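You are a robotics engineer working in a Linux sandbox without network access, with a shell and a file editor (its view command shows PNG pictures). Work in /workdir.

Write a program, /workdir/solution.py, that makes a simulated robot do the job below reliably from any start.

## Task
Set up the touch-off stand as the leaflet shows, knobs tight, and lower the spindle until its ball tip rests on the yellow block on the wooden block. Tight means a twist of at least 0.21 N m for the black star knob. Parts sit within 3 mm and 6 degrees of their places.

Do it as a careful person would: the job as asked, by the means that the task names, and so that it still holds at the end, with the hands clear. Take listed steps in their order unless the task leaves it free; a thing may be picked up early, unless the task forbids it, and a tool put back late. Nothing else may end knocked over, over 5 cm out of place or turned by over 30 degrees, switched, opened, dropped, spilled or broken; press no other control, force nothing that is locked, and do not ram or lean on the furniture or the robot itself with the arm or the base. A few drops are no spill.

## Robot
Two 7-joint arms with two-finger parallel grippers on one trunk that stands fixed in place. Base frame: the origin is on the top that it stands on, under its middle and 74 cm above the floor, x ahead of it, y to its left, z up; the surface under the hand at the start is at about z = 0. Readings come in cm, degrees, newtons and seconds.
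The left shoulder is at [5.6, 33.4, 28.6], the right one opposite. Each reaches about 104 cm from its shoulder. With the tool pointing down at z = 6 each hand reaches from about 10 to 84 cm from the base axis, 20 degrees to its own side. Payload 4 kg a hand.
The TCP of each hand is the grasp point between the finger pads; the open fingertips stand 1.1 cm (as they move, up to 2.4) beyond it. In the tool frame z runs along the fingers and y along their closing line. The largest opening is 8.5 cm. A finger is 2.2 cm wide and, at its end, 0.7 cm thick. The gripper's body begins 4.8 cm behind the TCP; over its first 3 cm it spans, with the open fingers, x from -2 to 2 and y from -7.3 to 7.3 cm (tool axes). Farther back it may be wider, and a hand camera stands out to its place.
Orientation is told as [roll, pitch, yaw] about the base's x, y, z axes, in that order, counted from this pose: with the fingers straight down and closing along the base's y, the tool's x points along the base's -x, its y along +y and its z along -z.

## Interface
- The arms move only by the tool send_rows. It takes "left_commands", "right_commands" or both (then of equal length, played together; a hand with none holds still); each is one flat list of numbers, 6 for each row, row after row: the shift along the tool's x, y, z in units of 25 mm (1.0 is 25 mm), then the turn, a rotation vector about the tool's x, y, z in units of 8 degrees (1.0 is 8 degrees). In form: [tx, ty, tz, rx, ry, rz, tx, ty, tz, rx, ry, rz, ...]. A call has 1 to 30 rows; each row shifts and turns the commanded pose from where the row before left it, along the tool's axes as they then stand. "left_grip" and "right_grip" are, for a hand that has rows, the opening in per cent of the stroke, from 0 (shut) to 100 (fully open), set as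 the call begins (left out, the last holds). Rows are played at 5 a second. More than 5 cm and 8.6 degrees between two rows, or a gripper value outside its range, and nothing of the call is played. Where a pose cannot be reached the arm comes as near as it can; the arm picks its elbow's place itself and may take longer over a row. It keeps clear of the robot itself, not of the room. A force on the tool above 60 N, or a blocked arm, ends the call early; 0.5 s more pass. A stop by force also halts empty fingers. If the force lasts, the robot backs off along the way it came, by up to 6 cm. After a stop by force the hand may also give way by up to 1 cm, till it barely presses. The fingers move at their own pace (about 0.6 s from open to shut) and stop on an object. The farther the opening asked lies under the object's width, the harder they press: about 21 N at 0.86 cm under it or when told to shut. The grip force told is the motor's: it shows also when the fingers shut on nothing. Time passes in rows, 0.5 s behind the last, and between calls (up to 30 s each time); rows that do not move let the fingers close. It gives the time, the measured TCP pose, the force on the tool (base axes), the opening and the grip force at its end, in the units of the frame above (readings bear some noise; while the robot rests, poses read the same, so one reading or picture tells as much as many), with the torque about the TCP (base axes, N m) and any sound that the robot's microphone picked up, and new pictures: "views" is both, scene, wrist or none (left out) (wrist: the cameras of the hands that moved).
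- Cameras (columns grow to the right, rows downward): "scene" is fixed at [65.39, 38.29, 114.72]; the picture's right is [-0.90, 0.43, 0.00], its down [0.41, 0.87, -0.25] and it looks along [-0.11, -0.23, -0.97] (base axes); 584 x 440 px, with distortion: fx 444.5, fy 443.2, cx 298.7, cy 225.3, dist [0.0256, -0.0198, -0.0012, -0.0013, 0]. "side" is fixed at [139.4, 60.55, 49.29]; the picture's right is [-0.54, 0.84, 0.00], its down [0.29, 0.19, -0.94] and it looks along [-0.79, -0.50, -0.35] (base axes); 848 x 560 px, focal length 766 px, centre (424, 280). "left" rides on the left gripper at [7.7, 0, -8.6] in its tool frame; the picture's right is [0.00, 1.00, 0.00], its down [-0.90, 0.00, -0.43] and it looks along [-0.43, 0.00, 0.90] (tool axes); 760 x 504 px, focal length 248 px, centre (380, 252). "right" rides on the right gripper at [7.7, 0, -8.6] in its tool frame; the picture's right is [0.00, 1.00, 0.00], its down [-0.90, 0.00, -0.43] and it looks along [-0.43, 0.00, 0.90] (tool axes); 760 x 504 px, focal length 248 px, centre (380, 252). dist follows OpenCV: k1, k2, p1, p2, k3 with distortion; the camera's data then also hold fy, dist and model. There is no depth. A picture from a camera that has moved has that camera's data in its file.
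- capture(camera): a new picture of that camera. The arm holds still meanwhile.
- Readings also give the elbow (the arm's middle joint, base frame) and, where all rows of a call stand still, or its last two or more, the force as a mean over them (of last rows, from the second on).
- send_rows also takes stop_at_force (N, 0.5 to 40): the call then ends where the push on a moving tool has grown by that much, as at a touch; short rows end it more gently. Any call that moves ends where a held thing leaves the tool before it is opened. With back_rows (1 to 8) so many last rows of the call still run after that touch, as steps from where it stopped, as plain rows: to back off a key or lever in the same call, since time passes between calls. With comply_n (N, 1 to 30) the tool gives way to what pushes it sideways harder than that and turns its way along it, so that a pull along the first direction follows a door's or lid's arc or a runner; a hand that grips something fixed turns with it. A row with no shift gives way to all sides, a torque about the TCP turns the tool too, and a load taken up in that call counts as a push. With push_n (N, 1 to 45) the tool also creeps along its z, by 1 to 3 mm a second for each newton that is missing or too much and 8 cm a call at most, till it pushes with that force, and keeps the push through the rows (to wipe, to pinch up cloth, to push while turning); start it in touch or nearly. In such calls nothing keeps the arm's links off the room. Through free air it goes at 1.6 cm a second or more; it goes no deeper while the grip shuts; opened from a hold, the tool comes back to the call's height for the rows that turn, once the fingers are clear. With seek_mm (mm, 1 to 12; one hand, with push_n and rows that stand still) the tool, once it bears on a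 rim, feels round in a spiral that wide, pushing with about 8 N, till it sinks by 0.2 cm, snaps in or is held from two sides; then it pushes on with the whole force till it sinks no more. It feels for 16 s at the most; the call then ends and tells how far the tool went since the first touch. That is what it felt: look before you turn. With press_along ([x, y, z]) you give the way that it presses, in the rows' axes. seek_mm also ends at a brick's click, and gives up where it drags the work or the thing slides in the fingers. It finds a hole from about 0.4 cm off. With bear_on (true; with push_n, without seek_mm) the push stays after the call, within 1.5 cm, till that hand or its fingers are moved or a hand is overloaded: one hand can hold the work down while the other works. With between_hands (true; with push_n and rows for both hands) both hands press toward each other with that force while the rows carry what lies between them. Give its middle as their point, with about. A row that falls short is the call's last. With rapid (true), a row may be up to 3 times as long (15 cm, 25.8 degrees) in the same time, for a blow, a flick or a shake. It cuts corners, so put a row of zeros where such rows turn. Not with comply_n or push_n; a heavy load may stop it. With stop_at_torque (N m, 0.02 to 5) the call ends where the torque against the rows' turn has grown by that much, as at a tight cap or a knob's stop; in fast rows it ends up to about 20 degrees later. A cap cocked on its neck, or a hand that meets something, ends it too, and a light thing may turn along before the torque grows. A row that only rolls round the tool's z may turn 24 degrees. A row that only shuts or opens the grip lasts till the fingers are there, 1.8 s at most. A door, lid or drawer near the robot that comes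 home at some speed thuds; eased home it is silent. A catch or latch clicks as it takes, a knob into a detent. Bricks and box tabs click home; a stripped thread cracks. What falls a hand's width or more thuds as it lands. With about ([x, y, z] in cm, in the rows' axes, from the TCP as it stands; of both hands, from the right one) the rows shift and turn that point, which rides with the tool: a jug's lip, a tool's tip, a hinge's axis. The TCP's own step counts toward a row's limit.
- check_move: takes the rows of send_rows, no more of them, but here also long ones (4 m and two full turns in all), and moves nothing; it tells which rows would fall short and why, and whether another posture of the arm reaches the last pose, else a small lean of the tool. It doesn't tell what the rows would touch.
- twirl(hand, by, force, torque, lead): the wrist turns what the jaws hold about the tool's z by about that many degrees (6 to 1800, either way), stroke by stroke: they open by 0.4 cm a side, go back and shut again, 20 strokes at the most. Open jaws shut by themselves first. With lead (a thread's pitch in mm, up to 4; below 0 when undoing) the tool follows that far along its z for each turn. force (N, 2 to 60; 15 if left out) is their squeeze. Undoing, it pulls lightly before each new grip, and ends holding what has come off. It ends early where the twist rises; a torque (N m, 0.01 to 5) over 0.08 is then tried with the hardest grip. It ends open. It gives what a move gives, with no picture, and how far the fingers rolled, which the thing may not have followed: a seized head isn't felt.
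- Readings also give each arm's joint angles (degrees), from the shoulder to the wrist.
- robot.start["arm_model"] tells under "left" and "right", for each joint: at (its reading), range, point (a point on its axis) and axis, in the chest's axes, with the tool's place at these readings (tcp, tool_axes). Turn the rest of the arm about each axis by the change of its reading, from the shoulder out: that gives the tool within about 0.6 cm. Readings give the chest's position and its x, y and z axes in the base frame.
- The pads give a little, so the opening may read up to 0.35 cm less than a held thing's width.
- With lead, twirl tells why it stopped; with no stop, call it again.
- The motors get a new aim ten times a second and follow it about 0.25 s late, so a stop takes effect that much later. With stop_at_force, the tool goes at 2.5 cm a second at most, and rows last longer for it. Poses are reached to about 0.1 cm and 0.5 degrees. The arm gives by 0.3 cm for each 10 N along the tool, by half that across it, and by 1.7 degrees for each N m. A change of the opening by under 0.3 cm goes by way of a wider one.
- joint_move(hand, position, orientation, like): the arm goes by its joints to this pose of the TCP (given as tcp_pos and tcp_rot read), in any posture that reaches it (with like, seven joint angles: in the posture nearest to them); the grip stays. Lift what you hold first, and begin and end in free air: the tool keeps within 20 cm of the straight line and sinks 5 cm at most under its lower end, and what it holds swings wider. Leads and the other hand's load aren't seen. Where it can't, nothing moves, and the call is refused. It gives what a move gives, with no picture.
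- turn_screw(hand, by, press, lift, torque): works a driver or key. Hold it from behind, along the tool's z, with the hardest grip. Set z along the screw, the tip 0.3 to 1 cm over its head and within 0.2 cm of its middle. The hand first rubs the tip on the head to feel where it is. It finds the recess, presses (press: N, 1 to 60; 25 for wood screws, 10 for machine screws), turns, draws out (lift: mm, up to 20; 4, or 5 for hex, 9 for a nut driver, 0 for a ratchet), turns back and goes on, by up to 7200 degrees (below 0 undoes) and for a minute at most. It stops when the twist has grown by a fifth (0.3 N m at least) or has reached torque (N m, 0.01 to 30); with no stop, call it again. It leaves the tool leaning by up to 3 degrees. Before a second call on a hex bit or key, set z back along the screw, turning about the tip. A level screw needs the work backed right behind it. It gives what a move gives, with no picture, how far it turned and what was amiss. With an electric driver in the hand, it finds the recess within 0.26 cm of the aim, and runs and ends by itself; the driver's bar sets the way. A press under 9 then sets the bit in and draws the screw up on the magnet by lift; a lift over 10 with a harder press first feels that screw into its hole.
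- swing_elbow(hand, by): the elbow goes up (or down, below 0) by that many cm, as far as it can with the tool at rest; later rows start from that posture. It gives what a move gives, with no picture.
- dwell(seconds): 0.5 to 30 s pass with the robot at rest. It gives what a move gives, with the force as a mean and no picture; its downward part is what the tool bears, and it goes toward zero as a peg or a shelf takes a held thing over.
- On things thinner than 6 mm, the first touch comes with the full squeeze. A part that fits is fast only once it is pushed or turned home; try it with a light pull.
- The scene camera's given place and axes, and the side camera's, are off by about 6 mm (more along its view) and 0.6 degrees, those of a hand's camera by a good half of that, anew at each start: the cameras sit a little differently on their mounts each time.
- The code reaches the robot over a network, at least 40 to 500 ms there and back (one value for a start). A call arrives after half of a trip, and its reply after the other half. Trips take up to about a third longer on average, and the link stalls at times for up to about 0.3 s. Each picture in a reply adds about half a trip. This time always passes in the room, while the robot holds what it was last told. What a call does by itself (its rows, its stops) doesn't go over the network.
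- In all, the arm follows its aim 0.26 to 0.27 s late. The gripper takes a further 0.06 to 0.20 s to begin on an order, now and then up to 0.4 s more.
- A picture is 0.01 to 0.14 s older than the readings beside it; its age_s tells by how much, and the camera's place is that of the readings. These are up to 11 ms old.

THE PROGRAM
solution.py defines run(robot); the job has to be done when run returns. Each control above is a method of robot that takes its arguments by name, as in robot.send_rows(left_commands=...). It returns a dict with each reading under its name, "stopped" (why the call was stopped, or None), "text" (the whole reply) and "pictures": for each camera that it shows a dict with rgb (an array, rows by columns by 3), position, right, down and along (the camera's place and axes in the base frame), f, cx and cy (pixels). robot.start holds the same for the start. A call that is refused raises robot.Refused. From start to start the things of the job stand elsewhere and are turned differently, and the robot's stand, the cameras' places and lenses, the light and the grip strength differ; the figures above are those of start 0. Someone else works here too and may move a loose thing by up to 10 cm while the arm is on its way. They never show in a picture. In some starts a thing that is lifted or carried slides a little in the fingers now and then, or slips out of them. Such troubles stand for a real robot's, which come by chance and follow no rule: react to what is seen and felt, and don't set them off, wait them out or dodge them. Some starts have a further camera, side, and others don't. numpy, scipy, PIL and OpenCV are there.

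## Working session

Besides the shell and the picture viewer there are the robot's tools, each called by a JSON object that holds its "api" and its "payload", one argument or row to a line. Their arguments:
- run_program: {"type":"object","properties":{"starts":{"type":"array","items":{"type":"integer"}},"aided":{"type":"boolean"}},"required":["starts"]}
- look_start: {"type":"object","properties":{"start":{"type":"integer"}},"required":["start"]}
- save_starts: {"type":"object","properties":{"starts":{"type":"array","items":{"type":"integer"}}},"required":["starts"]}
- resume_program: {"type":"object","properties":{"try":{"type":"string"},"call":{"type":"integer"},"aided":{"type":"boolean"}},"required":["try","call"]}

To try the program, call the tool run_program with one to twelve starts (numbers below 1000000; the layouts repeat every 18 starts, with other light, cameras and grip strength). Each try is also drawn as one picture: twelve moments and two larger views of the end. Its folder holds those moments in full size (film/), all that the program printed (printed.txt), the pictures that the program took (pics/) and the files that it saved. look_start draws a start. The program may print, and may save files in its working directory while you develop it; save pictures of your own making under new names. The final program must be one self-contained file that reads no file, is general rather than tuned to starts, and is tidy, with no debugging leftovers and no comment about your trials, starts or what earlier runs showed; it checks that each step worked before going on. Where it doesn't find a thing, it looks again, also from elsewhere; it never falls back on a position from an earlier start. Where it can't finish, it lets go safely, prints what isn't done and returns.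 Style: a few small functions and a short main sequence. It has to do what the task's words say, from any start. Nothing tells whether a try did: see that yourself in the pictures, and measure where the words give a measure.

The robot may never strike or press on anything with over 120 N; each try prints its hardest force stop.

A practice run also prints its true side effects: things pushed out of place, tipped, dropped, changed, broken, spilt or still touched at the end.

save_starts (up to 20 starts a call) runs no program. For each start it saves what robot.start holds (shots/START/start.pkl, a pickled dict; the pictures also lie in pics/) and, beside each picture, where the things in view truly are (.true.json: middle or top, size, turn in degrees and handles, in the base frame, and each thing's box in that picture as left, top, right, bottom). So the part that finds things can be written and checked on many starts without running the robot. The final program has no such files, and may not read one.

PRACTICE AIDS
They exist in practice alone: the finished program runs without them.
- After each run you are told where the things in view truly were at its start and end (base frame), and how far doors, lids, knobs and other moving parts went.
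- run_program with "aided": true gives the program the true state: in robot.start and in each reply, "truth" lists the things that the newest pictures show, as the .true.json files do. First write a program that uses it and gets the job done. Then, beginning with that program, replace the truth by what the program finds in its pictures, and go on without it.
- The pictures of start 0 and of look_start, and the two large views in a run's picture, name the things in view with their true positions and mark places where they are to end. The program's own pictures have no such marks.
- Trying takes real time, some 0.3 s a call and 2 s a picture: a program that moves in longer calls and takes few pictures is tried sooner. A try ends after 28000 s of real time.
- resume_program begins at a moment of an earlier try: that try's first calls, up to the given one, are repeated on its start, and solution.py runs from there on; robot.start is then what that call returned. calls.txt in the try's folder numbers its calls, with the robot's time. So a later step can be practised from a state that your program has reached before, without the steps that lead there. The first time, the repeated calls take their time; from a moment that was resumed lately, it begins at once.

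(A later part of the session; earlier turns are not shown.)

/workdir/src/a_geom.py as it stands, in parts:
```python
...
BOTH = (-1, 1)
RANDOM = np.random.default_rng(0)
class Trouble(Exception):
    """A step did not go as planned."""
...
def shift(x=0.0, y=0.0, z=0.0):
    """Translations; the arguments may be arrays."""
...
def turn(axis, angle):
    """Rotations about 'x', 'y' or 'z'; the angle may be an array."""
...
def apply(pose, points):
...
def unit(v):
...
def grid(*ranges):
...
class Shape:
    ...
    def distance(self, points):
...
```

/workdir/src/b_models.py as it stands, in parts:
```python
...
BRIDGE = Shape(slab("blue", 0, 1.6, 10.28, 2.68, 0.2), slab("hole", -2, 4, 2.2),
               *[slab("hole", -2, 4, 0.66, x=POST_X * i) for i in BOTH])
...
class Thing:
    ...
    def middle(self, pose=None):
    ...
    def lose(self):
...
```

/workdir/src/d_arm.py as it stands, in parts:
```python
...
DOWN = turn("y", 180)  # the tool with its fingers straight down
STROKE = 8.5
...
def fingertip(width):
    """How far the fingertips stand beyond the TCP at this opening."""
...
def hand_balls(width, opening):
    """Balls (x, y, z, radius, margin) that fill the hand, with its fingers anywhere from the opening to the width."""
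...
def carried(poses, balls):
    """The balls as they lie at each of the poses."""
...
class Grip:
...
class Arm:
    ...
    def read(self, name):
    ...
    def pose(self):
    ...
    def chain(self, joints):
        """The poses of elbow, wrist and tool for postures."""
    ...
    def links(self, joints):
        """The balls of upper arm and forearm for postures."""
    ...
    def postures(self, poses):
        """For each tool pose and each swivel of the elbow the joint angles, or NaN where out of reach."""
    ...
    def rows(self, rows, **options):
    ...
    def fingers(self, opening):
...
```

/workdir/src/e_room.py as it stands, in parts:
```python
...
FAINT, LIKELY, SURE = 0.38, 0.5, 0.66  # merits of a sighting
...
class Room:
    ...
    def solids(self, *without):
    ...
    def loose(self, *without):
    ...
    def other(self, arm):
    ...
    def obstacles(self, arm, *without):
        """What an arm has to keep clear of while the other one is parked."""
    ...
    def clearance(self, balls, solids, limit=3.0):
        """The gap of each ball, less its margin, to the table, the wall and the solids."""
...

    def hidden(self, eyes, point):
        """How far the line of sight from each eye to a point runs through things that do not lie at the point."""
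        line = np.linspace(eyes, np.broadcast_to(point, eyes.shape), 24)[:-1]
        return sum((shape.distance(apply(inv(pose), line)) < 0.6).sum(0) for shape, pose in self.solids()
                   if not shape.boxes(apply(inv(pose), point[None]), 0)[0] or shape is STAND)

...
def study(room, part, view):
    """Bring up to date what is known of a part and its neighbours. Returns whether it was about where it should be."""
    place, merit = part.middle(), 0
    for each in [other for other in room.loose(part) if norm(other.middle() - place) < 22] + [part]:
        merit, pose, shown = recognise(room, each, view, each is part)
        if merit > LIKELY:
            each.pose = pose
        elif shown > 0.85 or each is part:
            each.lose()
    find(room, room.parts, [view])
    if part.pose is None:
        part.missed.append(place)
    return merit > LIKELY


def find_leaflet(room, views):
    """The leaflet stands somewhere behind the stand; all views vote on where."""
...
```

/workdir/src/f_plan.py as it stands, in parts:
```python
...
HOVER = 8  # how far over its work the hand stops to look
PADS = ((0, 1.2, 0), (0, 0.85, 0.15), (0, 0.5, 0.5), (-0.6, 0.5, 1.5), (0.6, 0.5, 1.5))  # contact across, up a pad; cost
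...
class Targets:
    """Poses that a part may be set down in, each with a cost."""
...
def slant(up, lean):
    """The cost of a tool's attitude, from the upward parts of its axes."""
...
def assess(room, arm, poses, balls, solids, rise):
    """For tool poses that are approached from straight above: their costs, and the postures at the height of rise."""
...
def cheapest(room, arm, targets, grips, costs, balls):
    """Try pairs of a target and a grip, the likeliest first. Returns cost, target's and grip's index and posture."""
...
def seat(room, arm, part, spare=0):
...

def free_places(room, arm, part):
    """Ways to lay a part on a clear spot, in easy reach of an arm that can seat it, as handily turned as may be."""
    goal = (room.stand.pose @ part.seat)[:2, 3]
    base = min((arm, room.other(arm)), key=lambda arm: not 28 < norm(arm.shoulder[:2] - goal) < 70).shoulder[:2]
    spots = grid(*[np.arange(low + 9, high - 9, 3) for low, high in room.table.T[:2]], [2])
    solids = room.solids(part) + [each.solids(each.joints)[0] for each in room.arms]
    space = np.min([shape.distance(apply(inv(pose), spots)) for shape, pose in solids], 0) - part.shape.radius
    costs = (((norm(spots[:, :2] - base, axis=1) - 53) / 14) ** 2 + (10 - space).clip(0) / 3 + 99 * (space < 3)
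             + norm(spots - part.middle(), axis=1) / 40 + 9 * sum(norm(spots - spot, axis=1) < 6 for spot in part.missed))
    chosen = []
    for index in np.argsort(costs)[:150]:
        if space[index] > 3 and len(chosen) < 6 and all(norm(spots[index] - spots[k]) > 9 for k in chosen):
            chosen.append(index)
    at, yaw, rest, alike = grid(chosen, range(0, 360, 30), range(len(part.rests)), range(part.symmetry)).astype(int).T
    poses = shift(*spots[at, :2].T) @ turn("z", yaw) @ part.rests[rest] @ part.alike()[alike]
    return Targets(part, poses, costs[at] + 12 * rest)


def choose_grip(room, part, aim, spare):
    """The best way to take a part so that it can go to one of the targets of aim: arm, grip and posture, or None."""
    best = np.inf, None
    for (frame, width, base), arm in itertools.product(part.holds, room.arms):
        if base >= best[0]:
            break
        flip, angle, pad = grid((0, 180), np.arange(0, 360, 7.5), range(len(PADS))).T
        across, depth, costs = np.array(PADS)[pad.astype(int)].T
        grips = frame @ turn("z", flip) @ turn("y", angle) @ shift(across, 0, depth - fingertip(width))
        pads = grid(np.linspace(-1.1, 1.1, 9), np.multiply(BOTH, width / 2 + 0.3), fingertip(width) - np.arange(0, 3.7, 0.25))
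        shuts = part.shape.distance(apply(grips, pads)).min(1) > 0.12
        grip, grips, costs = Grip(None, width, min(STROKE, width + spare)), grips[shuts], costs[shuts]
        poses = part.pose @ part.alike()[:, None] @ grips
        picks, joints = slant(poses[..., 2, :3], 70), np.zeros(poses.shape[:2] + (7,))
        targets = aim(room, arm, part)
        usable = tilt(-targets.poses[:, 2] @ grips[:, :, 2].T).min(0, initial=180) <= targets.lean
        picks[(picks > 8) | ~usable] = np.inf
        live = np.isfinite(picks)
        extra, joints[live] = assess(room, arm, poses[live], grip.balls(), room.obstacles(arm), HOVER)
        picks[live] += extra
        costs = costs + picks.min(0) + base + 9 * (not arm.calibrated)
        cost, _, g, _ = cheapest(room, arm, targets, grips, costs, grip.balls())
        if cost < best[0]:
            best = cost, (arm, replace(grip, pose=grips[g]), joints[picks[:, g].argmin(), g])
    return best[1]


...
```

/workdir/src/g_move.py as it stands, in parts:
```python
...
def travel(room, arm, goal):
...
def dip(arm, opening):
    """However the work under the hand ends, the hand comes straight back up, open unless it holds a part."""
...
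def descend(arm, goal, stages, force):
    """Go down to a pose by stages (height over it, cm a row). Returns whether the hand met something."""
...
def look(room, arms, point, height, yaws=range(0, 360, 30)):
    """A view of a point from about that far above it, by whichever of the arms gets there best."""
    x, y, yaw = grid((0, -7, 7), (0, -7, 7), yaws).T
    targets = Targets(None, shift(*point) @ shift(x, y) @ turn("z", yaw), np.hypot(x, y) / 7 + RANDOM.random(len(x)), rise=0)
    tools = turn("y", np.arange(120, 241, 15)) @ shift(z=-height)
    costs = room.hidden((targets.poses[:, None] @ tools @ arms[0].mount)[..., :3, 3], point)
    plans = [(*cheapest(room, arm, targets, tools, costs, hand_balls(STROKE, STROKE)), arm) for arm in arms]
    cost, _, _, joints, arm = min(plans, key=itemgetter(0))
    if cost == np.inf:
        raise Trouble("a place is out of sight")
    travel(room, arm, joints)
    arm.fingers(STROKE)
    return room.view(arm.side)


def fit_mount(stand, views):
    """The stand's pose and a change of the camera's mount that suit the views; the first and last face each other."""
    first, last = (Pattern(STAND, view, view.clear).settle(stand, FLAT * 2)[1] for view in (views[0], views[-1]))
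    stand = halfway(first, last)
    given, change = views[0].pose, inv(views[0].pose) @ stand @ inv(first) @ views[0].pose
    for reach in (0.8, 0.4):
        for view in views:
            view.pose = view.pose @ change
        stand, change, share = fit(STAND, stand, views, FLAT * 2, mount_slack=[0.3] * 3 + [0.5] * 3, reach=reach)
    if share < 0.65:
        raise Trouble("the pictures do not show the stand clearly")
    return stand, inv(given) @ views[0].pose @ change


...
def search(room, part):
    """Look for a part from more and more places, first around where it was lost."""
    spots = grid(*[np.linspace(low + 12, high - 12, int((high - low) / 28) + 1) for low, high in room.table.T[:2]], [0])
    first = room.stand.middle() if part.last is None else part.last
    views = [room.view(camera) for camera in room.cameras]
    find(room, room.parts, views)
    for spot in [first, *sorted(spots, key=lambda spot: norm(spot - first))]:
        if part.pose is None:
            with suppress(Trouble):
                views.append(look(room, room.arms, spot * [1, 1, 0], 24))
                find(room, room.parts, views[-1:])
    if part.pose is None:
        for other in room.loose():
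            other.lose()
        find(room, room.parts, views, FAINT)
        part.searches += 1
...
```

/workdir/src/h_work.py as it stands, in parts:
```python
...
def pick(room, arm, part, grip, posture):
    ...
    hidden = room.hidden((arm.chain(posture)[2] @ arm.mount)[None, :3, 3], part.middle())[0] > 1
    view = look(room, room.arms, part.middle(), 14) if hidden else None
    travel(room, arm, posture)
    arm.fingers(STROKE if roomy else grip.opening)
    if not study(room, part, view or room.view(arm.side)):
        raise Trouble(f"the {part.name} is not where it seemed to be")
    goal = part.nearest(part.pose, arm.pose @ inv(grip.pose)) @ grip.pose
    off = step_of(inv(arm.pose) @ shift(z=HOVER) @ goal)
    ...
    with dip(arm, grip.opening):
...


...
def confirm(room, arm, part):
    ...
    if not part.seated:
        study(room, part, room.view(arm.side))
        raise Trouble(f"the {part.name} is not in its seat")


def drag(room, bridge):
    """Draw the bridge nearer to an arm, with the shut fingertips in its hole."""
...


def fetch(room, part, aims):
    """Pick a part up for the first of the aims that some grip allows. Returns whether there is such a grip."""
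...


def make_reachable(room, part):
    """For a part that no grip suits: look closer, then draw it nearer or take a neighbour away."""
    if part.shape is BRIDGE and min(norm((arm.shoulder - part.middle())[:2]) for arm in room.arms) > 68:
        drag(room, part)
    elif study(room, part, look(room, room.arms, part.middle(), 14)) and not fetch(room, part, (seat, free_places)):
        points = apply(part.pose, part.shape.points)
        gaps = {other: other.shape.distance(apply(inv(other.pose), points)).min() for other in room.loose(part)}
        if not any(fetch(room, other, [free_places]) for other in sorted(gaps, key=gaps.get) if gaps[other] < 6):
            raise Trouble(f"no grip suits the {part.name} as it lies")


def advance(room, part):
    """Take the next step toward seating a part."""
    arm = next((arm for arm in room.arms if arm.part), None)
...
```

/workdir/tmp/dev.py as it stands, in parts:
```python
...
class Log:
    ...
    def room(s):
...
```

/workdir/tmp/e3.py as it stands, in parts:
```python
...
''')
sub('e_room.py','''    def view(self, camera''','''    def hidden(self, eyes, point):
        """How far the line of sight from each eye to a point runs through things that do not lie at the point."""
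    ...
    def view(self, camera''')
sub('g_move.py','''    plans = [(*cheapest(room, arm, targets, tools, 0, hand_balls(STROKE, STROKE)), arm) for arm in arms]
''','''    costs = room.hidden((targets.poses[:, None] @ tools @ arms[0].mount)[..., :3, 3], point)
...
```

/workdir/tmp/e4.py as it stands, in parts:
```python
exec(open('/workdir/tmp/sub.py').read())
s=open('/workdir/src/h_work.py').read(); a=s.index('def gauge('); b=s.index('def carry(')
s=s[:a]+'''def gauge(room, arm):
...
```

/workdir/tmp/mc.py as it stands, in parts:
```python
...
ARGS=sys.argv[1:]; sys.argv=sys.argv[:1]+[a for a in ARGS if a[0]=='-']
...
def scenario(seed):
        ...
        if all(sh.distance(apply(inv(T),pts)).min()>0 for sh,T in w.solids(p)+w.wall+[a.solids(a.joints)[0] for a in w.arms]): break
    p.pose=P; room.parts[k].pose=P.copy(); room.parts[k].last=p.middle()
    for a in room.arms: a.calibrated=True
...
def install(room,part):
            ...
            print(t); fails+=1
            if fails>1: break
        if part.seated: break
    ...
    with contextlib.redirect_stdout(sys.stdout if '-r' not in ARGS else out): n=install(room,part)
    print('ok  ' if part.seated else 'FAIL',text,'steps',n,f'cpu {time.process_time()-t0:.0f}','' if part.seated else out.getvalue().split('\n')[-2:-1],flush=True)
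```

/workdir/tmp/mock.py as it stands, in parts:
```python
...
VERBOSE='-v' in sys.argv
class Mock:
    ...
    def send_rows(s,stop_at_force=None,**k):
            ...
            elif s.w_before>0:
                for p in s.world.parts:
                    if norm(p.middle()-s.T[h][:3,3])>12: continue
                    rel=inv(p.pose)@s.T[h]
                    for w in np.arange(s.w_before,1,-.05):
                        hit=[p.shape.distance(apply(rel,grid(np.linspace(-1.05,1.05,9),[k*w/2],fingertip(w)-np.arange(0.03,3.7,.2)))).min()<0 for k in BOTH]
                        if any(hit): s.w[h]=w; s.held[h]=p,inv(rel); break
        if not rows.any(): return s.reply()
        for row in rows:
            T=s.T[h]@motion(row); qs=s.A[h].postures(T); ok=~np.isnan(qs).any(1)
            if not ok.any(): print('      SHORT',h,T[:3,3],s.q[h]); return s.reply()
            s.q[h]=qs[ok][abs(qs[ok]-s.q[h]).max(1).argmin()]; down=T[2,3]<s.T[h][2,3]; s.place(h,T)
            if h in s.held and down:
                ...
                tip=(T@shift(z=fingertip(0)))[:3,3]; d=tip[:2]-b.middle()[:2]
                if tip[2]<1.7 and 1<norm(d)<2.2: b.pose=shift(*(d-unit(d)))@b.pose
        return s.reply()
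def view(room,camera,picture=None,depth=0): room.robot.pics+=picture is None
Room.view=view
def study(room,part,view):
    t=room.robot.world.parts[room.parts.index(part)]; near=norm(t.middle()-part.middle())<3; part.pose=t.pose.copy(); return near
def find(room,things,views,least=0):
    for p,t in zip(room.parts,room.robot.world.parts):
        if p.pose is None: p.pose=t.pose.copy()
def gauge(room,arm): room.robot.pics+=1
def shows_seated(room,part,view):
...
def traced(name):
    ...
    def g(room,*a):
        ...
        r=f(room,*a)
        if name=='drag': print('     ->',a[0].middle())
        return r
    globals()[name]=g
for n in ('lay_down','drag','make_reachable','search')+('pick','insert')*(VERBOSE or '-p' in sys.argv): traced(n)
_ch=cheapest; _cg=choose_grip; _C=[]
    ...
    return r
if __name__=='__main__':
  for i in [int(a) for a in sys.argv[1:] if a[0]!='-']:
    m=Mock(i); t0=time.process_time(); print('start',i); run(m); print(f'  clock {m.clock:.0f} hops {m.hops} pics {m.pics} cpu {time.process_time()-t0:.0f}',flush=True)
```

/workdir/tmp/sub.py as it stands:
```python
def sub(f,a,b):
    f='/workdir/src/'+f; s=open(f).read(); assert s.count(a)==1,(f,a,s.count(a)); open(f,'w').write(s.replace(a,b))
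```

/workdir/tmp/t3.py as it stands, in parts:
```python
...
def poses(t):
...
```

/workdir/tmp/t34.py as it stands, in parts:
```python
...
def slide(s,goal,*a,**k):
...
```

```bash
cd /workdir && export OMP_NUM_THREADS=1 OPENBLAS_NUM_THREADS=1 && cat > tmp/t44.py <<'E'
import sys
s=open('/workdir/tmp/mc.py').read(); exec(s[:s.index("if __name__=='__main__':\n  N")])
seed=int(ARGS[0]); m,room,part,text=scenario(seed); print(text)
print([(p.name,p.middle().round(1),p.seated) for p in room.parts])
part.pose=shift(50,-5,0)
for arm in room.arms:
    T=seat(room,arm,part); tools=T.poses@shift(z=1.85)@DOWN@shift(z=.85-fingertip(3.1))
    balls=hand_balls(3.1,4.9)
    print(arm.side,tools[0,:3,3],assess(room,arm,tools,balls,room.obstacles(arm,part),8)[0])
    print(np.isnan(arm.postures(tools)).any(-1).sum(1), np.isnan(arm.postures(shift(z=8)@tools)).any(-1).sum(1))
    for sh,P in room.obstacles(arm,part):
        g=room.clearance(carried(tools,balls),[(sh,P)]).min(1)
        if g.min()<0: print('   hand',P[:3,3],g)
    print(arm.postures(tools)[0])
E
python3 tmp/t44.py 130; python3 tmp/mock.py -p 13
```

```text
130: layout 13 first knob rest 1 at [20. -2.] stand-rel [12.1 -5.5]
[('wooden block', array([25.4, 10. ,  3.4]), True), ('yellow block', array([25.4, 10. ,  6.2]), True), ('bridge', array([25.4, 10. , 12.6]), True), ('first knob', array([19.9, -2.1,  2.7]), False), ('second knob', array([ 36.7, -19.2,   1.1]), False), ('bushing', array([11.9,  1.1,  1.6]), False), ('spindle', array([ 8.4, 15.6,  1.8]), False)]
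left [25.4  18.8  17.51] [0.76 0.79 0.98 1.64 1.92 2.27 1.92 1.81 1.73 1.65 1.58 1.51 1.43 1.36 1.28 1.2  1.13 1.05 0.97 0.9  0.83 0.75 0.75 0.76]
[1 1 1 1 1 1 1 1 0 0 0 0 0 0 0 0 0 0 0 0 0 0 0 0] [1 1 1 1 1 1 1 1 0 0 0 0 0 0 0 0 0 0 0 0 0 0 0 0]
[[ -36.2     2.36    0.    132.44   -0.     45.2  -126.2 ]
 [  38.47   15.29  -87.81  132.44   20.49   48.83 -153.09]
 [-110.87   15.29   87.81  132.44  -20.49   48.83  -99.32]
 [    nan     nan     nan     nan     nan     nan     nan]
 [  72.69  -33.76  -78.61  132.44  -38.39   61.31  -72.86]]
right [25.4  18.8  17.51] [inf inf inf inf inf inf inf inf inf inf inf inf inf inf inf inf inf inf inf inf inf inf inf inf]
[0 0 0 0 0 0 0 0 1 2 2 2 2 1 0 0 0 0 0 0 0 0 0 0] [0 0 0 0 0 0 0 0 0 1 2 2 2 1 0 0 0 0 0 0 0 0 0 0]
[[ 69.47  39.15   0.    74.75  -0.    66.1  -20.53]
 [ 84.84  41.74 -28.91  74.75  20.23  68.53 -35.24]
 [ 54.1   41.74  28.91  74.75 -20.23  68.53  -5.83]
 [ 97.6   50.71 -59.28  74.75  42.94  77.6  -50.53]
 [ 41.34  50.71  59.28  74.75 -42.94  77.6    9.47]]
start 13
    pick wooden block right tilt 8 t=39
    insert tilt 7 [ 63  22   0  96   4  56 -29]
    pick yellow block left tilt 22 t=90
    insert tilt 23 [-61  21   0 105  11  75  24]
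    pick bridge left tilt 8 t=134
    insert tilt 8 [-55  10   0 113   5  63  33]
    pick first knob left tilt 0 t=174
    insert tilt 0 [-36  -5   0 123   0  63 -36]
    pick second knob left tilt 0 t=385
    insert tilt 0 [-59  12   0 103   0  64 -14]
    pick bushing left tilt 8 t=595
    insert tilt 7 [-53   9   0 111   3  66  21]
    pick spindle right tilt 23 t=629
    insert tilt 68 [ 29  36   0 101  63  84  41]
The stand is set up and the spindle rests on the block.
  clock 684 hops 35 pics 25 cpu 22
```

```bash
cd /workdir && for d in runs/010*; do echo "== $d"; grep -n -B2 -A4 "left the tool" $d/printed.txt | cut -c1-210 | grep -E "left the tool|picked|recognise|search" ; done 2>&1 | head -120
```

```text
== runs/010_start12
27-  [64 t212/608] recognise bridge merit 0.93 shown 0.82 moved [-0.08  0.02  0.  ] tilt 0
29:      stop 71 send_rows stopped in row 4 (left hand): the held thing left the tool; the comman [87.15, 2.47, 9.82] [0.5, -0.4, -0.6] [-0.02, -0.01, 0.0] []
31-  [75 t228/638] search done
32-  [78 t234/644] recognise bridge merit 0.93 shown 0.83 moved [ 0.11 -0.04  0.  ] tilt 0
34-  [85 t250/664] picked bridge left tilt 52 width 5.4 off [-0.05  0.   -0.04  0.    0.    0.  ]
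35:      stop 86 joint_move stopped (left hand): the held thing left the tool; the commanded pose  [90.24, 25.14, 14.82] [0.9, 0.4, 0.5] [-0.05, -0.02, -0.05] []
37-  [90 t253/678] search done
38-  [93 t260/685] recognise bridge merit 0.87 shown 0.85 moved [ 0.04 -0.16  0.  ] tilt 0
70-  [174 t771/1350] recognise bushing merit 0.89 shown 1.00 moved [0.03 0.06 0.  ] tilt 0
72:      stop 181 send_rows stopped in row 2 (left hand): the held thing left the tool; the comman [17.82, -1.78, 6.91] [-0.3, -0.9, 0.0] [0.01, 0.0, 0.02] []
74-  [185 t786/1371] search done
75-  [188 t797/1384] recognise bushing merit 0.90 shown 1.00 moved [-0.01  0.01  0.  ] tilt 0
84-  [216 t862/1441] picked spindle right tilt 0 width 3.65 off [ 0.02  0.    0.01  0.   -0.2   0.  ]
85:      stop 217 joint_move stopped (right hand): the held thing left the tool; the commanded pose [30.59, 16.02, 22.99] [-0.5, -0.1, 0.4] [-0.03, 0.03, -0.07] ['heard: thud']
87-  [221 t868/1455] search done
88-  [226 t886/1480] recognise spindle merit 0.74 shown 1.00 moved [-0.19  0.05  0.  ] tilt 90
== runs/010_start17
13-  [26 t99/295] recognise wooden block merit 0.84 shown 1.00 moved [-0.09 -0.01  0.  ] tilt 0
15:      stop 33 send_rows stopped in row 4 (right hand): the held thing left the tool; the comma [47.4, -1.53, 12.05] [0.4, -0.1, 0.3] [0.01, 0.02, 0.0] []
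17-  [37 t117/343] search done
18-  [40 t129/370] recognise wooden block merit 0.84 shown 1.00 moved [-0.13  0.02  0.  ] tilt 0
40-  [102 t286/597] picked bridge left tilt 23 width 5.4 off [-0.02  0.   -0.03  0.    0.1   0.  ]
41:      stop 103 joint_move stopped (left hand): the held thing left the tool; the commanded pose  [72.26, -1.9, 14.4] [-1.2, -0.8, 0.6] [0.14, 0.0, 0.03] ['heard: thud']
43-  [107 t289/613] search done
44-  [110 t297/622] recognise bridge merit 0.95 shown 1.00 moved [0.02 0.21 0.  ] tilt 0
76-  [194 t865/1398] picked bushing right tilt 1 width 5.07 off [-0.03  0.    0.01 -0.   -0.1  -0.  ]
77:      stop 195 joint_move stopped (right hand): the held thing left the tool; the commanded pose [26.19, 2.18, 21.73] [-0.8, 0.2, -0.3] [0.01, 0.02, -0.01] []
79-  [199 t867/1412] search done
80-  [202 t879/1423] recognise bushing merit 0.85 shown 1.00 moved [-0.08 -0.05  0.  ] tilt 180
== runs/010_start19
== runs/010_start23
34-  [85 t235/670] recognise first knob merit 0.73 shown 1.00 moved [0.05 0.02 0.  ] tilt 0
36:      stop 92 send_rows stopped in row 4 (right hand): the held thing left the tool; the comma [93.59, -7.53, 10.73] [0.6, 0.4, -0.5] [0.0, 0.0, 0.01] []
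38-  [96 t252/716] search done
39-  [100 t293/776] recognise first knob merit 0.31 shown 0.41 moved [0.89 0.41 0.  ] tilt 0
45-  [115 t342/861] picked first knob left tilt 45 width 3.21 off [-0.04 -0.    0.06 -0.    0.2   0.  ]
46:      stop 117 joint_move stopped (left hand): the held thing left the tool; the commanded pose  [24.41, -17.18, 11.39] [-1.0, 0.1, -1.1] [0.01, 0.02, 0.0] ['heard: thud']
48-  [121 t349/893] search done
49-  [125 t375/925] recognise first knob merit 0.74 shown 1.00 moved [ 0.39 -1.5   0.  ] tilt 65
68-  [182 t675/1355] picked second knob right tilt 15 width 2.94 off [ 0.03  0.   -0.01 -0.   -0.1   0.  ]
69:      stop 183 joint_move stopped (right hand): the held thing left the tool; the commanded pose [75.69, -20.02, 17.38] [0.3, -0.5, -0.1] [0.0, 0.02, 0.01] []
71-  [187 t678/1387] search done
72-  [190 t715/1434] recognise second knob merit 0.60 shown 1.00 moved [-0.36 -1.36  0.  ] tilt 180
== runs/010_start3
90-  [230 t891/1436] picked spindle right tilt 7 width 3.55 off [-0.03  0.    0.13  0.    0.1   0.  ]
91:      stop 232 joint_move stopped (right hand): the held thing left the tool; the commanded pose [82.57, -22.2, 29.85] [-0.3, 1.1, -0.3] [0.09, -0.16, -0.13] ['heard: thud, thud, thud']
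93-  [236 t901/1454] search done
94-  [239 t914/1469] recognise spindle merit 0.73 shown 0.64 moved [ 0.48 -0.03  0.  ] tilt 90
== runs/010_start32
== runs/010_start34
36-  [91 t247/548] picked bridge right tilt 0 width 5.41 off [-0.09  0.   -0.05  0.    0.3   0.  ]
37:      stop 92 joint_move stopped (right hand): the held thing left the tool; the commanded pose [48.77, -3.04, 17.13] [0.7, -1.2, -0.8] [0.1, 0.05, 0.0] []
39-  [96 t249/561] search done
40-  [99 t254/569] recognise bridge merit 0.92 shown 1.00 moved [-0.2   0.11 -0.  ] tilt 0
75-  [192 t792/1279] picked bushing right tilt 0 width 5.01 off [-0.    0.    0.04  0.    0.2   0.  ]
76:      stop 193 joint_move stopped (right hand): the held thing left the tool; the commanded pose [63.01, -13.13, 25.49] [-0.1, -0.1, 0.0] [-0.01, 0.0, -0.01] ['heard: thud']
78-  [197 t794/1293] search done
79-  [200 t804/1308] recognise bushing merit 0.85 shown 0.81 moved [ 0.01 -0.02  0.  ] tilt 0
== runs/010_start8
```

```bash
cd /workdir && export OMP_NUM_THREADS=1 OPENBLAS_NUM_THREADS=1 && cat > tmp/t44.py <<'E'
import sys
s=open('/workdir/tmp/mc.py').read(); exec(s[:s.index("if __name__=='__main__':\n  N")])
seed=int(ARGS[0]); m,room,part,text=scenario(seed); print(text)
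_r=route
def route(room,arm,goal,barred):
    w=_r(room,arm,goal,barred)
    if not len(w):
        print('NO WAY',arm.side,arm.joints,goal,arm.pose[:3,3],arm.chain(goal)[2][:3,3],arm.opening,arm.part and arm.part.name)
        balls=hand_balls(arm.opening,arm.opening); other=room.other(arm)
        for q in (arm.joints,goal):
            every=np.concatenate([carried(arm.chain(q)[2],balls),arm.links(q)-[0,0,0,0,1]])
            for sh,P in room.solids(arm.part)+arm.solids(arm.joints)[:1]+other.solids(other.joints):
                g=room.clearance(every,[(sh,P)])
                if g.min()<2: print('   ',P[:3,3],g.min(),g.argmin(),len(balls))
            print('  z',every[:len(balls),2].min())
        print('again',[len(_r(room,arm,goal,barred)) for _ in range(4)])
    return w
install(room,part)
E
python3 tmp/t44.py 32 -p -v
```

```text
32: layout 15 yellow block rest 3 at [21. 27.] stand-rel [-21.8  -4.6]
    pick yellow block right tilt 30 t=0
      hop left [-12 -10   0  55   0 108 142] [34. 27. 65.] 6s
      hop right [  82   39    0  102  -45   16 -115] [20. 26. 10.] 5s
    lay_down
      hop right [  75   42    0   72   -3   68 -131] [23. 20. 16.] 4s
      hop right [  67   73    0   44   35  112 -144] [ 9. 17. 11.] 3s
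    pick yellow block left tilt 52 t=45
      hop right [  12  -10    0   55    0  108 -144] [ 34. -27.  65.] 5s
NO WAY left [-12.  -10.    0.   55.    0.  108.  142.2] [-144.64   46.08   28.34  122.61    7.69   61.14 -152.09] [34.34 26.98 64.67] [ 6.59 15.19 10.38] 8.5 None
  z 62.384478273009144
    [ 0.  0. 10.] 0.1209712028503418 50 52
  z 9.254849723625235
again [0, 4, 0, 0]
the left arm finds no way
    pick yellow block right tilt 52 t=50
NO WAY right [  12.    -10.      0.     55.      0.    108.   -144.41] [154.76  59.72 -54.96 113.19 -19.74  22.74 107.63] [ 34.34 -26.98  64.67] [ 6.59 15.19 10.38] 7.800000000000001 None
  z 62.29092905400133
    [ 0.  0. 10.] 0.1209712028503418 50 52
  z 9.089322406164884
again [0, 0, 0, 0]
the right arm finds no way
```

```bash
cd /workdir && export OMP_NUM_THREADS=1 OPENBLAS_NUM_THREADS=1 && python3 - <<'E'
exec(open('tmp/sub.py').read())
s=open('src/f_plan.py').read()
a=s.index('def free_places'); b=s.index('        poses = part.pose @ part.alike()[:, None] @ grips')
s=s[:a]+'''def grips_at(part, frame, width):
    """Tool poses in the part's frame from which the pads can shut on one of its holds, and their costs."""
    flip, angle, pad = grid((0, 180), np.arange(0, 360, 7.5), range(len(PADS))).T
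    across, depth, costs = np.array(PADS)[pad.astype(int)].T
    grips = frame @ turn("z", flip) @ turn("y", angle) @ shift(across, 0, depth - fingertip(width))
    pads = grid(np.linspace(-1.1, 1.1, 9), np.multiply(BOTH, width / 2 + 0.3), fingertip(width) - np.arange(0, 3.7, 0.25))
    shuts = part.shape.distance(apply(grips, pads)).min(1) > 0.12
    return grips[shuts], costs[shuts]


def can_seat(room, arm, part):
    frame, width, _ = part.holds[0]
    balls = hand_balls(width, width + 1)
    return cheapest(room, arm, seat(room, arm, part), *grips_at(part, frame, width), balls)[0] < np.inf


def free_places(room, arm, part):
    """Ways to lay a part on a clear spot, in easy reach of an arm that can seat it, as handily turned as may be."""
    spots = grid(*[np.arange(low + 9, high - 9, 3) for low, high in room.table.T[:2]], [0])
    solids = room.solids(part) + room.wall + [each.solids(each.joints)[0] for each in room.arms]
    space, headroom = (np.min([shape.distance(apply(inv(pose), spots + [0, 0, z])) for shape, pose in solids], 0)
                       for z in (2, 16))
    seater = arm if can_seat(room, arm, part) else room.other(arm)
    now, later = (abs(norm((spots - each.shoulder)[:, :2], axis=1) - 52) for each in (arm, seater))
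    space -= part.shape.radius
    costs = ((later / 14) ** 2 + (now - 20).clip(0) / 4 + (10 - space).clip(0) / 3 + (22 - headroom).clip(0) / 4
             + norm(spots - part.middle(), axis=1) / 40 + 9 * sum(norm(spots - spot, axis=1) < 6 for spot in part.missed))
    chosen = []
    for index in np.argsort(costs + 99 * (space < 3))[:150]:
        if space[index] > 3 and len(chosen) < 6 and all(norm(spots[index] - spots[k]) > 9 for k in chosen):
            chosen.append(index)
    at, yaw, rest, alike = grid(chosen, range(0, 360, 30), range(len(part.rests)), range(part.symmetry)).astype(int).T
    poses = shift(*spots[at].T) @ turn("z", yaw) @ part.rests[rest] @ part.alike()[alike]
    return Targets(part, poses, costs[at] + 12 * rest)


def choose_grip(room, part, aim, spare):
    """The best way to take a part so that it can go to one of the targets of aim: arm, grip and posture, or None."""
    best, aims = (np.inf, None), [(arm, aim(room, arm, part)) for arm in room.arms]
    for (frame, width, base), (arm, targets) in itertools.product(part.holds, aims):
        if base >= best[0]:
            break
        grip, (grips, costs) = Grip(None, width, min(STROKE, width + spare)), grips_at(part, frame, width)
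'''+s[b:]
s=s.replace("        targets = aim(room, arm, part)\n","")
open('src/f_plan.py','w').write(s)
E
sed -n '/^def choose_grip/,/^def passable/p' src/f_plan.py; (python3 tmp/mc.py -p 32 130 > tmp/mc0.txt 2>&1 &  python3 tmp/mc.py -p -c 22 > tmp/mc1.txt 2>&1; wait); cat tmp/mc0.txt tmp/mc1.txt
```

```text
def choose_grip(room, part, aim, spare):
    """The best way to take a part so that it can go to one of the targets of aim: arm, grip and posture, or None."""
    best, aims = (np.inf, None), [(arm, aim(room, arm, part)) for arm in room.arms]
    for (frame, width, base), (arm, targets) in itertools.product(part.holds, aims):
        if base >= best[0]:
            break
        grip, (grips, costs) = Grip(None, width, min(STROKE, width + spare)), grips_at(part, frame, width)
        poses = part.pose @ part.alike()[:, None] @ grips
        picks, joints = slant(poses[..., 2, :3], 70), np.zeros(poses.shape[:2] + (7,))
        usable = tilt(-targets.poses[:, 2] @ grips[:, :, 2].T).min(0, initial=180) <= targets.lean
        picks[(picks > 8) | ~usable] = np.inf
        live = np.isfinite(picks)
        extra, joints[live] = assess(room, arm, poses[live], grip.balls(), room.obstacles(arm), HOVER)
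        picks[live] += extra
        costs = costs + picks.min(0) + base + 9 * (not arm.calibrated)
        cost, _, g, _ = cheapest(room, arm, targets, grips, costs, grip.balls())
        if cost < best[0]:
            best = cost, (arm, replace(grip, pose=grips[g]), joints[picks[:, g].argmin(), g])
    return best[1]


def passable(arm, gap_of, start, end):
    pick yellow block right tilt 30 t=0
    lay_down
    pick yellow block right tilt 30 t=46
    lay_down
    pick yellow block right tilt 0 t=85
    insert tilt 0 [  63   22    0   99    0   60 -117]
ok   32: layout 15 yellow block rest 3 at [21. 27.] stand-rel [-21.8  -4.6] steps 6 cpu 13 
    pick first knob left tilt 13 t=0
    lay_down
    pick first knob left tilt 0 t=44
    insert tilt 0 [-36  -5   0 123   0  63 -36]
ok   130: layout 13 first knob rest 1 at [20. -2.] stand-rel [12.1 -5.5] steps 4 cpu 14 
       grip first knob seat 1.8 [inf inf inf inf inf inf] 1s
       grip first knob seat 0.9 [inf inf inf inf inf inf] 1s
       grip first knob free_places 1.8 [ 0.8    inf 17.86 19.96   inf   inf] 7s
    pick first knob left tilt 0 t=0
the fingers missed the first knob
       grip first knob seat 1.8 [inf inf inf inf inf inf] 0s
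       grip first knob seat 0.9 [inf inf inf inf inf inf] 0s
       grip first knob free_places 1.8 [ 0.68   inf 17.64 20.06   inf   inf] 6s
    pick first knob left tilt 0 t=23
the fingers missed the first knob
FAIL 22: layout 13 first knob rest 2 at [11.  5.] stand-rel [  5.  -14.5] steps 2 cpu 16 []
```

```bash
cd /workdir && export OMP_NUM_THREADS=1 OPENBLAS_NUM_THREADS=1 && python3 - <<'E'
s=open('tmp/mock.py').read()
a=s.index("                for p in s.world.parts:\n                    if norm(p.middle()-s.T[h][:3,3])>12"); b=s.index("        if not rows.any()")
s=s[:a]+'''                best=0
                for p in s.world.parts:
                    if norm(p.middle()-s.T[h][:3,3])>12: continue
                    rel=inv(p.pose)@s.T[h]
                    for w in np.arange(s.w_before,max(1,best),-.05):
                        hit=[p.shape.distance(apply(rel,grid(np.linspace(-1.05,1.05,9),[k*w/2],fingertip(w)-np.arange(0.03,3.7,.2)))).min()<0 for k in BOTH]
                        if any(hit):
                            s.w[h]=best=w; s.held[h]=p,inv(rel)
                            if VERBOSE: print('      contact',p.name,w)
                            break
'''+s[b:]
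open('tmp/mock.py','w').write(s)
E
python3 tmp/mc.py -p -v 22 | grep -v hop
```

```text
    pick first knob left tilt 0 t=0
      contact first knob 3.1500000000000075
      contact bushing 4.500000000000003
the fingers missed the first knob
    pick first knob left tilt 0 t=23
      contact first knob 3.1500000000000075
      contact bushing 4.500000000000003
the fingers missed the first knob
FAIL 22: layout 13 first knob rest 2 at [11.  5.] stand-rel [  5.  -14.5] steps 2 cpu 16 []
```

```bash
cd /workdir && export OMP_NUM_THREADS=1 OPENBLAS_NUM_THREADS=1 && python3 - <<'E'
exec(open('tmp/sub.py').read())
sub('e_room.py','''    def hidden(self, eyes, point):''','''    def space(self, points, *without):
        """How far points are from the things, the wall and the arms' bases."""
        solids = self.solids(*without) + self.wall + [arm.solids(arm.joints)[0] for arm in self.arms]
        return np.min([shape.distance(apply(inv(pose), points)) for shape, pose in solids], 0)

    def hidden(self, eyes, point):''')
s=open('src/f_plan.py').read()
a=s.index('def free_places'); b=s.index('    at, yaw, rest, alike = grid(chosen')
s=s[:a]+'''def spot_costs(room, arm, part, spots):
    """How ill spots on the table suit a part: it needs room there, and to be in easy reach of an arm that can seat it."""
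    seater = arm if can_seat(room, arm, part) else room.other(arm)
    now, later = (abs(norm((spots - each.shoulder)[:, :2], axis=1) - 52) for each in (arm, seater))
    beside, above = (room.space(spots + [0, 0, z], part) for z in (2, 16))
    edge = np.minimum(spots - room.table[0], room.table[1] - spots)[:, :2].min(1)
    return ((later / 14) ** 2 + (now - 20).clip(0) / 4 + (10 + part.shape.radius - beside).clip(0) / 3
            + (22 - above).clip(0) / 4 + (12 - edge).clip(0) + 9 * sum(norm(spots - at, axis=1) < 6 for at in part.missed))


def free_places(room, arm, part):
    """Ways to lay a part on one of a few clear spots, as handily turned as may be."""
    spots = grid(*[np.arange(low + 9, high - 9, 3) for low, high in room.table.T[:2]], [0])
    spots = spots[room.space(spots + [0, 0, 1], part) > part.shape.radius + 3]
    costs, chosen = spot_costs(room, arm, part, spots) + norm(spots - part.middle(), axis=1) / 40, []
    for index in np.argsort(costs)[:150]:
        if len(chosen) < 6 and all(norm(spots[index] - spots[k]) > 9 for k in chosen):
            chosen.append(index)
'''+s[b:]
open('src/f_plan.py','w').write(s)

sub('g_move.py','''    tools = turn("y", np.arange(120, 241, 15)) @ shift(z=-height)
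    costs = room.hidden((targets.poses[:, None] @ tools @ arms[0].mount)[..., :3, 3], point)
''','''    angle, farther = grid(range(120, 241, 15), (0, 10)).T
    tools = turn("y", angle) @ shift(z=-height - farther)
    costs = room.hidden((targets.poses[:, None] @ tools @ arms[0].mount)[..., :3, 3], point) + farther / 2
''')
sub('g_move.py','''def fit_mount(''','''def inspect(room, part):
    """Look at a part closely; it counts as lost if that cannot be done."""
    try:
        view = look(room, room.arms, part.middle(), 14)
    except Trouble:
        part.missed.append(part.middle())
        part.lose()
        raise
    study(room, part, view)


def fit_mount(''')
sub('e_room.py','''    """Bring up to date what is known of a part and its neighbours. Returns whether it was about where it should be."""''','''    """Bring up to date what is known of a part and its neighbours; the part should be about where it was."""''')
sub('e_room.py','''    return merit > LIKELY


def find_leaflet''','''    if merit <= LIKELY:
        raise Trouble(f"the {part.name} is not where it seemed to be")


def find_leaflet''')
sub('h_work.py','''    view = look(room, room.arms, part.middle(), 14) if hidden else None
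    travel(room, arm, posture)
    arm.fingers(STROKE if roomy else grip.opening)
    if not study(room, part, view or room.view(arm.side)):
        raise Trouble(f"the {part.name} is not where it seemed to be")
''','''    if hidden:
        inspect(room, part)
    travel(room, arm, posture)
    if not hidden:
        arm.fingers(STROKE if roomy else grip.opening)
        study(room, part, room.view(arm.side))
''')
sub('h_work.py','''        study(room, part, room.view(arm.side))
        raise Trouble(f"the {part.name} is not in its seat")''','''        with suppress(Trouble):
            study(room, part, room.view(arm.side))
        raise Trouble(f"the {part.name} is not in its seat")''')
s=open('src/h_work.py').read()
a=s.index('def drag('); b=s.index('def fetch(')
s=s[:a]+'''def fingertips(lean):
    """Poses of the shut hand that lean so much, with the fingertips just over the origin."""
    return shift(z=0.4 + 1.15 * abs(np.sin(np.radians(lean)))) @ turn("y", lean) @ DOWN @ shift(z=-fingertip(0))


def rake(room, arm, posture, start, end):
    """Set the shut fingertips down at one pose, draw them to another, and ease off."""
    travel(room, arm, posture)
    with dip(arm, 0):
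        arm.fingers(0)
        if descend(arm, start, [(HOVER, 1), (2, 0.5), (0, 0.25)], 6):
            raise Trouble("the fingertips met something on their way down")
        arm.slide(end, 0.6, stop_at_force=15)
        arm.slide(shift(*unit((start - end)[:3, 3])) @ arm.pose, 0.3)


def drag(room, bridge):
    """Draw the bridge nearer to an arm, with the fingertips in its hole."""
    arm = min(room.arms, key=lambda arm: norm(arm.shoulder - bridge.middle()))
    balls, solids = hand_balls(0, 0), room.obstacles(arm, bridge)
    lean, across = grid(range(-50, 51, 5), (-0.5, 0, 0.5)).T
    tools = shift(across) @ fingertips(lean)
    targets = Targets(None, shift(*bridge.middle()[:2]) @ turn("z", range(0, 360, 15)), np.zeros(24))
    cost, t, g, posture = cheapest(room, arm, targets, tools, 0, balls)
    if cost == np.inf:
        raise Trouble("the bridge is out of reach")
    start, upright = targets.poses[t] @ tools[[g, len(tools) // 2]]
    pulls = grid(range(-24, 25, 2), range(-24, 25, 2), [0])
    ways = shift(*np.moveaxis(np.linspace(0, pulls, 12), -1, 0))
    gaps = room.clearance(carried(ways @ shift(z=1.5) @ bridge.pose, bridge.shape.balls()), solids).min((0, 2))
    costs = (norm((bridge.middle() + pulls - arm.shoulder)[:, :2], axis=1) - 64).clip(0) + norm(pulls, axis=1) / 4
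    costs += np.where(gaps > 0, 0, np.inf) + assess(room, arm, ways[-1] @ upright, balls, solids, HOVER)[0]
    rake(room, arm, posture, start, ways[-1, costs.argmin()] @ upright)
    bridge.pose = shift(*(arm.pose - upright)[:2, 3]) @ bridge.pose


def shove(room, part):
    """Push a part a little way toward open ground."""
    points, balls, plans = apply(part.pose, part.shape.points[::5]), hand_balls(0, 0), []
    heading, reach = grid(range(0, 360, 15), (3, 7)).T
    ways = turn("z", heading)[:, :3, 0]
    behind = ((part.middle() - points) @ ways.T).max(0) + 1.7
    stages = np.linspace(-behind, reach + 1.7 - behind, 4)[..., None] * ways + [*part.middle()[:2], points[:, 2].min()]
    path = points + (np.linspace(0, reach, 6)[..., None] * ways + [0, 0, 0.3])[:, :, None]
    barred = np.where(room.space(path, part).min((0, 2)) < -0.3, np.inf, RANDOM.random(len(ways)))
    yaw, lean, raised = grid(range(0, 360, 30), range(-60, 61, 20), (0, 1)).T
    tools = shift(z=raised) @ turn("z", yaw) @ fingertips(lean)
    for arm in room.arms:
        costs = barred + spot_costs(room, arm, part, part.middle() * [1, 1, 0] + reach[:, None] * ways)
        for way in np.argsort(costs)[:np.isfinite(costs).sum()]:
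            poses = shift(*stages[:, way].T)[:, None] @ tools
            extra, postures = assess(room, arm, poses[0], balls, room.obstacles(arm), HOVER)
            for stage in poses[1:]:
                live = np.isfinite(extra)
                extra[live] += assess(room, arm, stage[live], balls, room.obstacles(arm, part), HOVER)[0] / 3
            best = (extra := extra + slant(tools[:, 2, :3], 70) + raised).argmin()
            if extra[best] < np.inf:
                plans.append((costs[way] + extra[best], arm, postures[best], *poses[[0, -1], best], reach[way] * ways[way]))
                break
    if not plans:
        raise Trouble(f"the {part.name} cannot be got at as it lies")
    _, *plan, push = min(plans, key=itemgetter(0))
    rake(room, *plan)
    part.pose = shift(*push) @ part.pose
    part.lose()


'''+s[b:]
a=s.index('def make_reachable('); b=s.index('def advance(')
s=s[:a]+'''def make_reachable(room, part):
    """For a part that no grip suits: look closer, then draw it nearer, take a neighbour away or push it clear."""
    inspect(room, part)
    points = apply(part.pose, part.shape.points)
    gaps = {other: other.shape.distance(apply(inv(other.pose), points)).min() for other in room.loose(part)}
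    neighbours = [other for other in sorted(gaps, key=gaps.get) if gaps[other] < 6]
    if part.shape is BRIDGE and min(norm((arm.shoulder - part.middle())[:2]) for arm in room.arms) > 68:
        drag(room, part)
    elif not (fetch(room, part, (seat, free_places)) or any(fetch(room, other, [free_places]) for other in neighbours)):
        shove(room, part)


'''+s[b:]
open('src/h_work.py','w').write(s)

s=open('tmp/mock.py').read()
s=s.replace("near=norm(t.middle()-part.middle())<3; part.pose=t.pose.copy(); return near","near=norm(t.middle()-part.middle())<3; part.pose=t.pose.copy()\n    if not near: raise Trouble('moved')")
s=s.replace('''                if tip[2]<1.7 and 1<norm(d)<2.2: b.pose=shift(*(d-unit(d)))@b.pose
''','''                if tip[2]<1.7 and 1<norm(d)<2.2: b.pose=shift(*(d-unit(d)))@b.pose
                elif not down and abs(row[:3]@T[2,:3])<.05 and h not in s.held:
                    for p in s.world.loose():
                        if p is b and norm(d)<2.2: continue
                        way=unit(T[:3,:3]@row[:3])*[1,1,0]
                        for _ in range(30):
                            if p.shape.distance(apply(inv(p.pose),tip[None]+[0,0,.3]))[0]>.7: break
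                            p.pose=shift(*.1*way)@p.pose
                        if (abs(apply(inv(s.world.stand.pose)@p.pose,p.shape.points))[:,:2]>[13.5,6]).any(1).all(): p.pose=shift(z=-apply(p.pose,p.shape.points)[:,2].min())@p.pose
''')
s=s.replace("('lay_down','drag','make_reachable','search')","('lay_down','drag','shove','make_reachable','search')").replace("if name=='drag': print('     ->',a[0].middle())","if name in ('drag','shove'): print('     ->',room.robot.world.parts[room.parts.index(a[0])].middle())")
open('tmp/mock.py','w').write(s)
s=open('tmp/mc.py').read()
s=s.replace('''    p.pose=P; room.parts[k]''','''    if seed>=1000:
        solids=w.solids(p)+w.wall+[a.solids(a.joints)[0] for a in w.arms]; pts=np.vstack([p.shape.points,p.shape.balls()[:,:3]])
        for _ in range(200):
            way=shift(*unit(R.normal(size=2))*.2); Q=P; hit=False
            for n in range(70):
                N=way@Q; c=p.middle(N)[:2]; l=apply(inv(w.stand.pose),np.r_[c,0][None])[0]
                if z and not (abs(l[:2])<[13.5,6]).all() or not ((c>w.table[0,:2]+3)&(c<w.table[1,:2]-3)).all(): break
                if any(sh.distance(apply(inv(T)@shift(z=.02)@N,pts)).min()<0 for sh,T in solids): hit=True; break
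                Q=N
            if hit: P=Q; xy=p.middle(P)[:2]; loc=apply(inv(w.stand.pose),np.r_[xy,0][None])[0]; break
    p.pose=P; room.parts[k]''').replace("if fails>1: break","if fails>2: break").replace("out.getvalue().split('\\n')[-2:-1],flush","out.getvalue().split('\\n')[-2:-1],'shoves',out.getvalue().count('shove'),flush")
open('tmp/mc.py','w').write(s)
E
python3 tmp/mc.py -p 113; (timeout 500 python3 tmp/mc.py -r 1000 1020 > tmp/mc0.txt 2>&1 &  timeout 500 python3 tmp/mc.py -r 1020 1040 > tmp/mc1.txt 2>&1; wait); cat tmp/mc0.txt tmp/mc1.txt
```

```text
    make_reachable
    shove
     -> [ 18.68 -21.1    2.05]
    search
    pick wooden block left tilt 38 t=31
the fingers missed the wooden block
    pick wooden block left tilt 38 t=54
the fingers missed the wooden block
    pick wooden block left tilt 38 t=70
the fingers missed the wooden block
FAIL 113: layout 5 wooden block rest 3 at [ 19. -13.] stand-rel [-31.3  -3.9] steps 5 cpu 29 [] shoves 0
ok   1000: layout 3 second knob rest 3 at [87. -9.] stand-rel [26.5  0.8] steps 6 cpu 19  shoves 0
FAIL 1001: layout 16 second knob rest 3 at [ 87. -11.] stand-rel [27.3 -1.9] steps 5 cpu 136 ['the second knob cannot be got at as it lies'] shoves 3
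ok   1002: layout 10 first knob rest 3 at [ 47. -10.] stand-rel [ 2.9 19.6] steps 8 cpu 44  shoves 0
ok   1003: layout 5 yellow block rest 2 at [ 45. -18.] stand-rel [-4.6 -8.1] steps 2 cpu 1  shoves 0
ok   1004: layout 13 wooden block rest 0 at [22. 30.] stand-rel [-20.1  -3.7] steps 2 cpu 3  shoves 0
ok   1005: layout 7 yellow block rest 3 at [61. 27.] stand-rel [-10.9 -17.5] steps 8 cpu 19  shoves 0
ok   1006: layout 9 first knob rest 0 at [42. -5.] stand-rel [ 9.5 16.6] steps 2 cpu 1  shoves 0
ok   1007: layout 0 wooden block rest 2 at [69.  3.] stand-rel [-19.4   6.5] steps 6 cpu 12  shoves 0
ok   1008: layout 6 yellow block rest 1 at [ 63. -26.] stand-rel [  3.  -16.7] steps 2 cpu 1  shoves 0
ok   1009: layout 13 wooden block rest 2 at [29. 12.] stand-rel [-2.2  3.8] steps 6 cpu 14  shoves 0
ok   1010: layout 12 yellow block rest 2 at [43. 14.] stand-rel [ 6.8 -4. ] steps 6 cpu 9  shoves 0
ok   1011: layout 5 bridge rest 0 at [ 27. -11.] stand-rel [-23.3  -1. ] steps 2 cpu 2  shoves 0
ok   1012: layout 13 bridge rest 0 at [36. 32.] stand-rel [-21.9  10.3] steps 2 cpu 5  shoves 0
ok   1013: layout 2 bushing rest 1 at [60. 17.] stand-rel [-9.6 -7.6] steps 2 cpu 1  shoves 0
ok   1014: layout 10 first knob rest 1 at [50. 17.] stand-rel [ 0.3 -7.7] steps 4 cpu 10  shoves 0
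ok   1015: layout 10 first knob rest 1 at [24.  2.] stand-rel [26.2  7.8] steps 6 cpu 27  shoves 0
ok   1016: layout 11 yellow block rest 3 at [24.  1.] stand-rel [-15.8  -1.6] steps 5 cpu 22  shoves 0
ok   1017: layout 17 spindle rest 0 at [4. 7.] stand-rel [35.6  2.3] steps 2 cpu 3  shoves 0
ok   1018: layout 16 second knob rest 0 at [ 70. -12.] stand-rel [ 9.7 -2.7] steps 6 cpu 17  shoves 0
ok   1019: layout 6 yellow block rest 0 at [ 57. -19.] stand-rel [-2.7 -9.3] steps 2 cpu 2  shoves 0
ok   1020: layout 15 second knob rest 3 at [ 12. -36.] stand-rel [ 41.4 -13.2] steps 6 cpu 21  shoves 0
ok   1021: layout 3 first knob rest 1 at [45. -7.] stand-rel [-15.3   2.5] steps 6 cpu 21  shoves 0
ok   1022: layout 15 wooden block rest 1 at [21. 22.] stand-rel [-17.3  -4.6] steps 4 cpu 8  shoves 0
ok   1023: layout 4 first knob rest 2 at [ 50. -17.] stand-rel [-10.3  -7.4] steps 6 cpu 19  shoves 0
ok   1024: layout 10 first knob rest 3 at [24. 18.] stand-rel [25.5 -8.1] steps 6 cpu 28  shoves 0
FAIL 1025: layout 13 bushing rest 1 at [9. 0.] stand-rel [  9.6 -16.9] steps 5 cpu 59 ['the left arm finds no way'] shoves 1
FAIL 1026: layout 11 yellow block rest 2 at [4. 7.] stand-rel [-21.3 -21.8] steps 5 cpu 65 ['the right arm finds no way'] shoves 4
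ok   1027: layout 11 wooden block rest 0 at [13.  9.] stand-rel [-23.4 -12.6] steps 2 cpu 2  shoves 0
ok   1028: layout 10 bushing rest 2 at [61.  1.] stand-rel [-11.1   8.6] steps 6 cpu 26  shoves 0
ok   1029: layout 10 bushing rest 0 at [26. -6.] stand-rel [23.6 15.3] steps 2 cpu 4  shoves 0
ok   1030: layout 6 bridge rest 0 at [ 22. -35.] stand-rel [-38.2 -25.1] steps 2 cpu 1  shoves 0
ok   1031: layout 16 bushing rest 2 at [ 63. -18.] stand-rel [ 2.6 -8.6] steps 6 cpu 22  shoves 0
ok   1032: layout 7 spindle rest 0 at [40. 20.] stand-rel [ 10.  -10.4] steps 2 cpu 7  shoves 0
ok   1033: layout 10 bushing rest 1 at [42. 13.] stand-rel [ 8.1 -3.8] steps 2 cpu 3  shoves 0
ok   1034: layout 10 spindle rest 0 at [35. 18.] stand-rel [15.2 -8.7] steps 2 cpu 6  shoves 0
```

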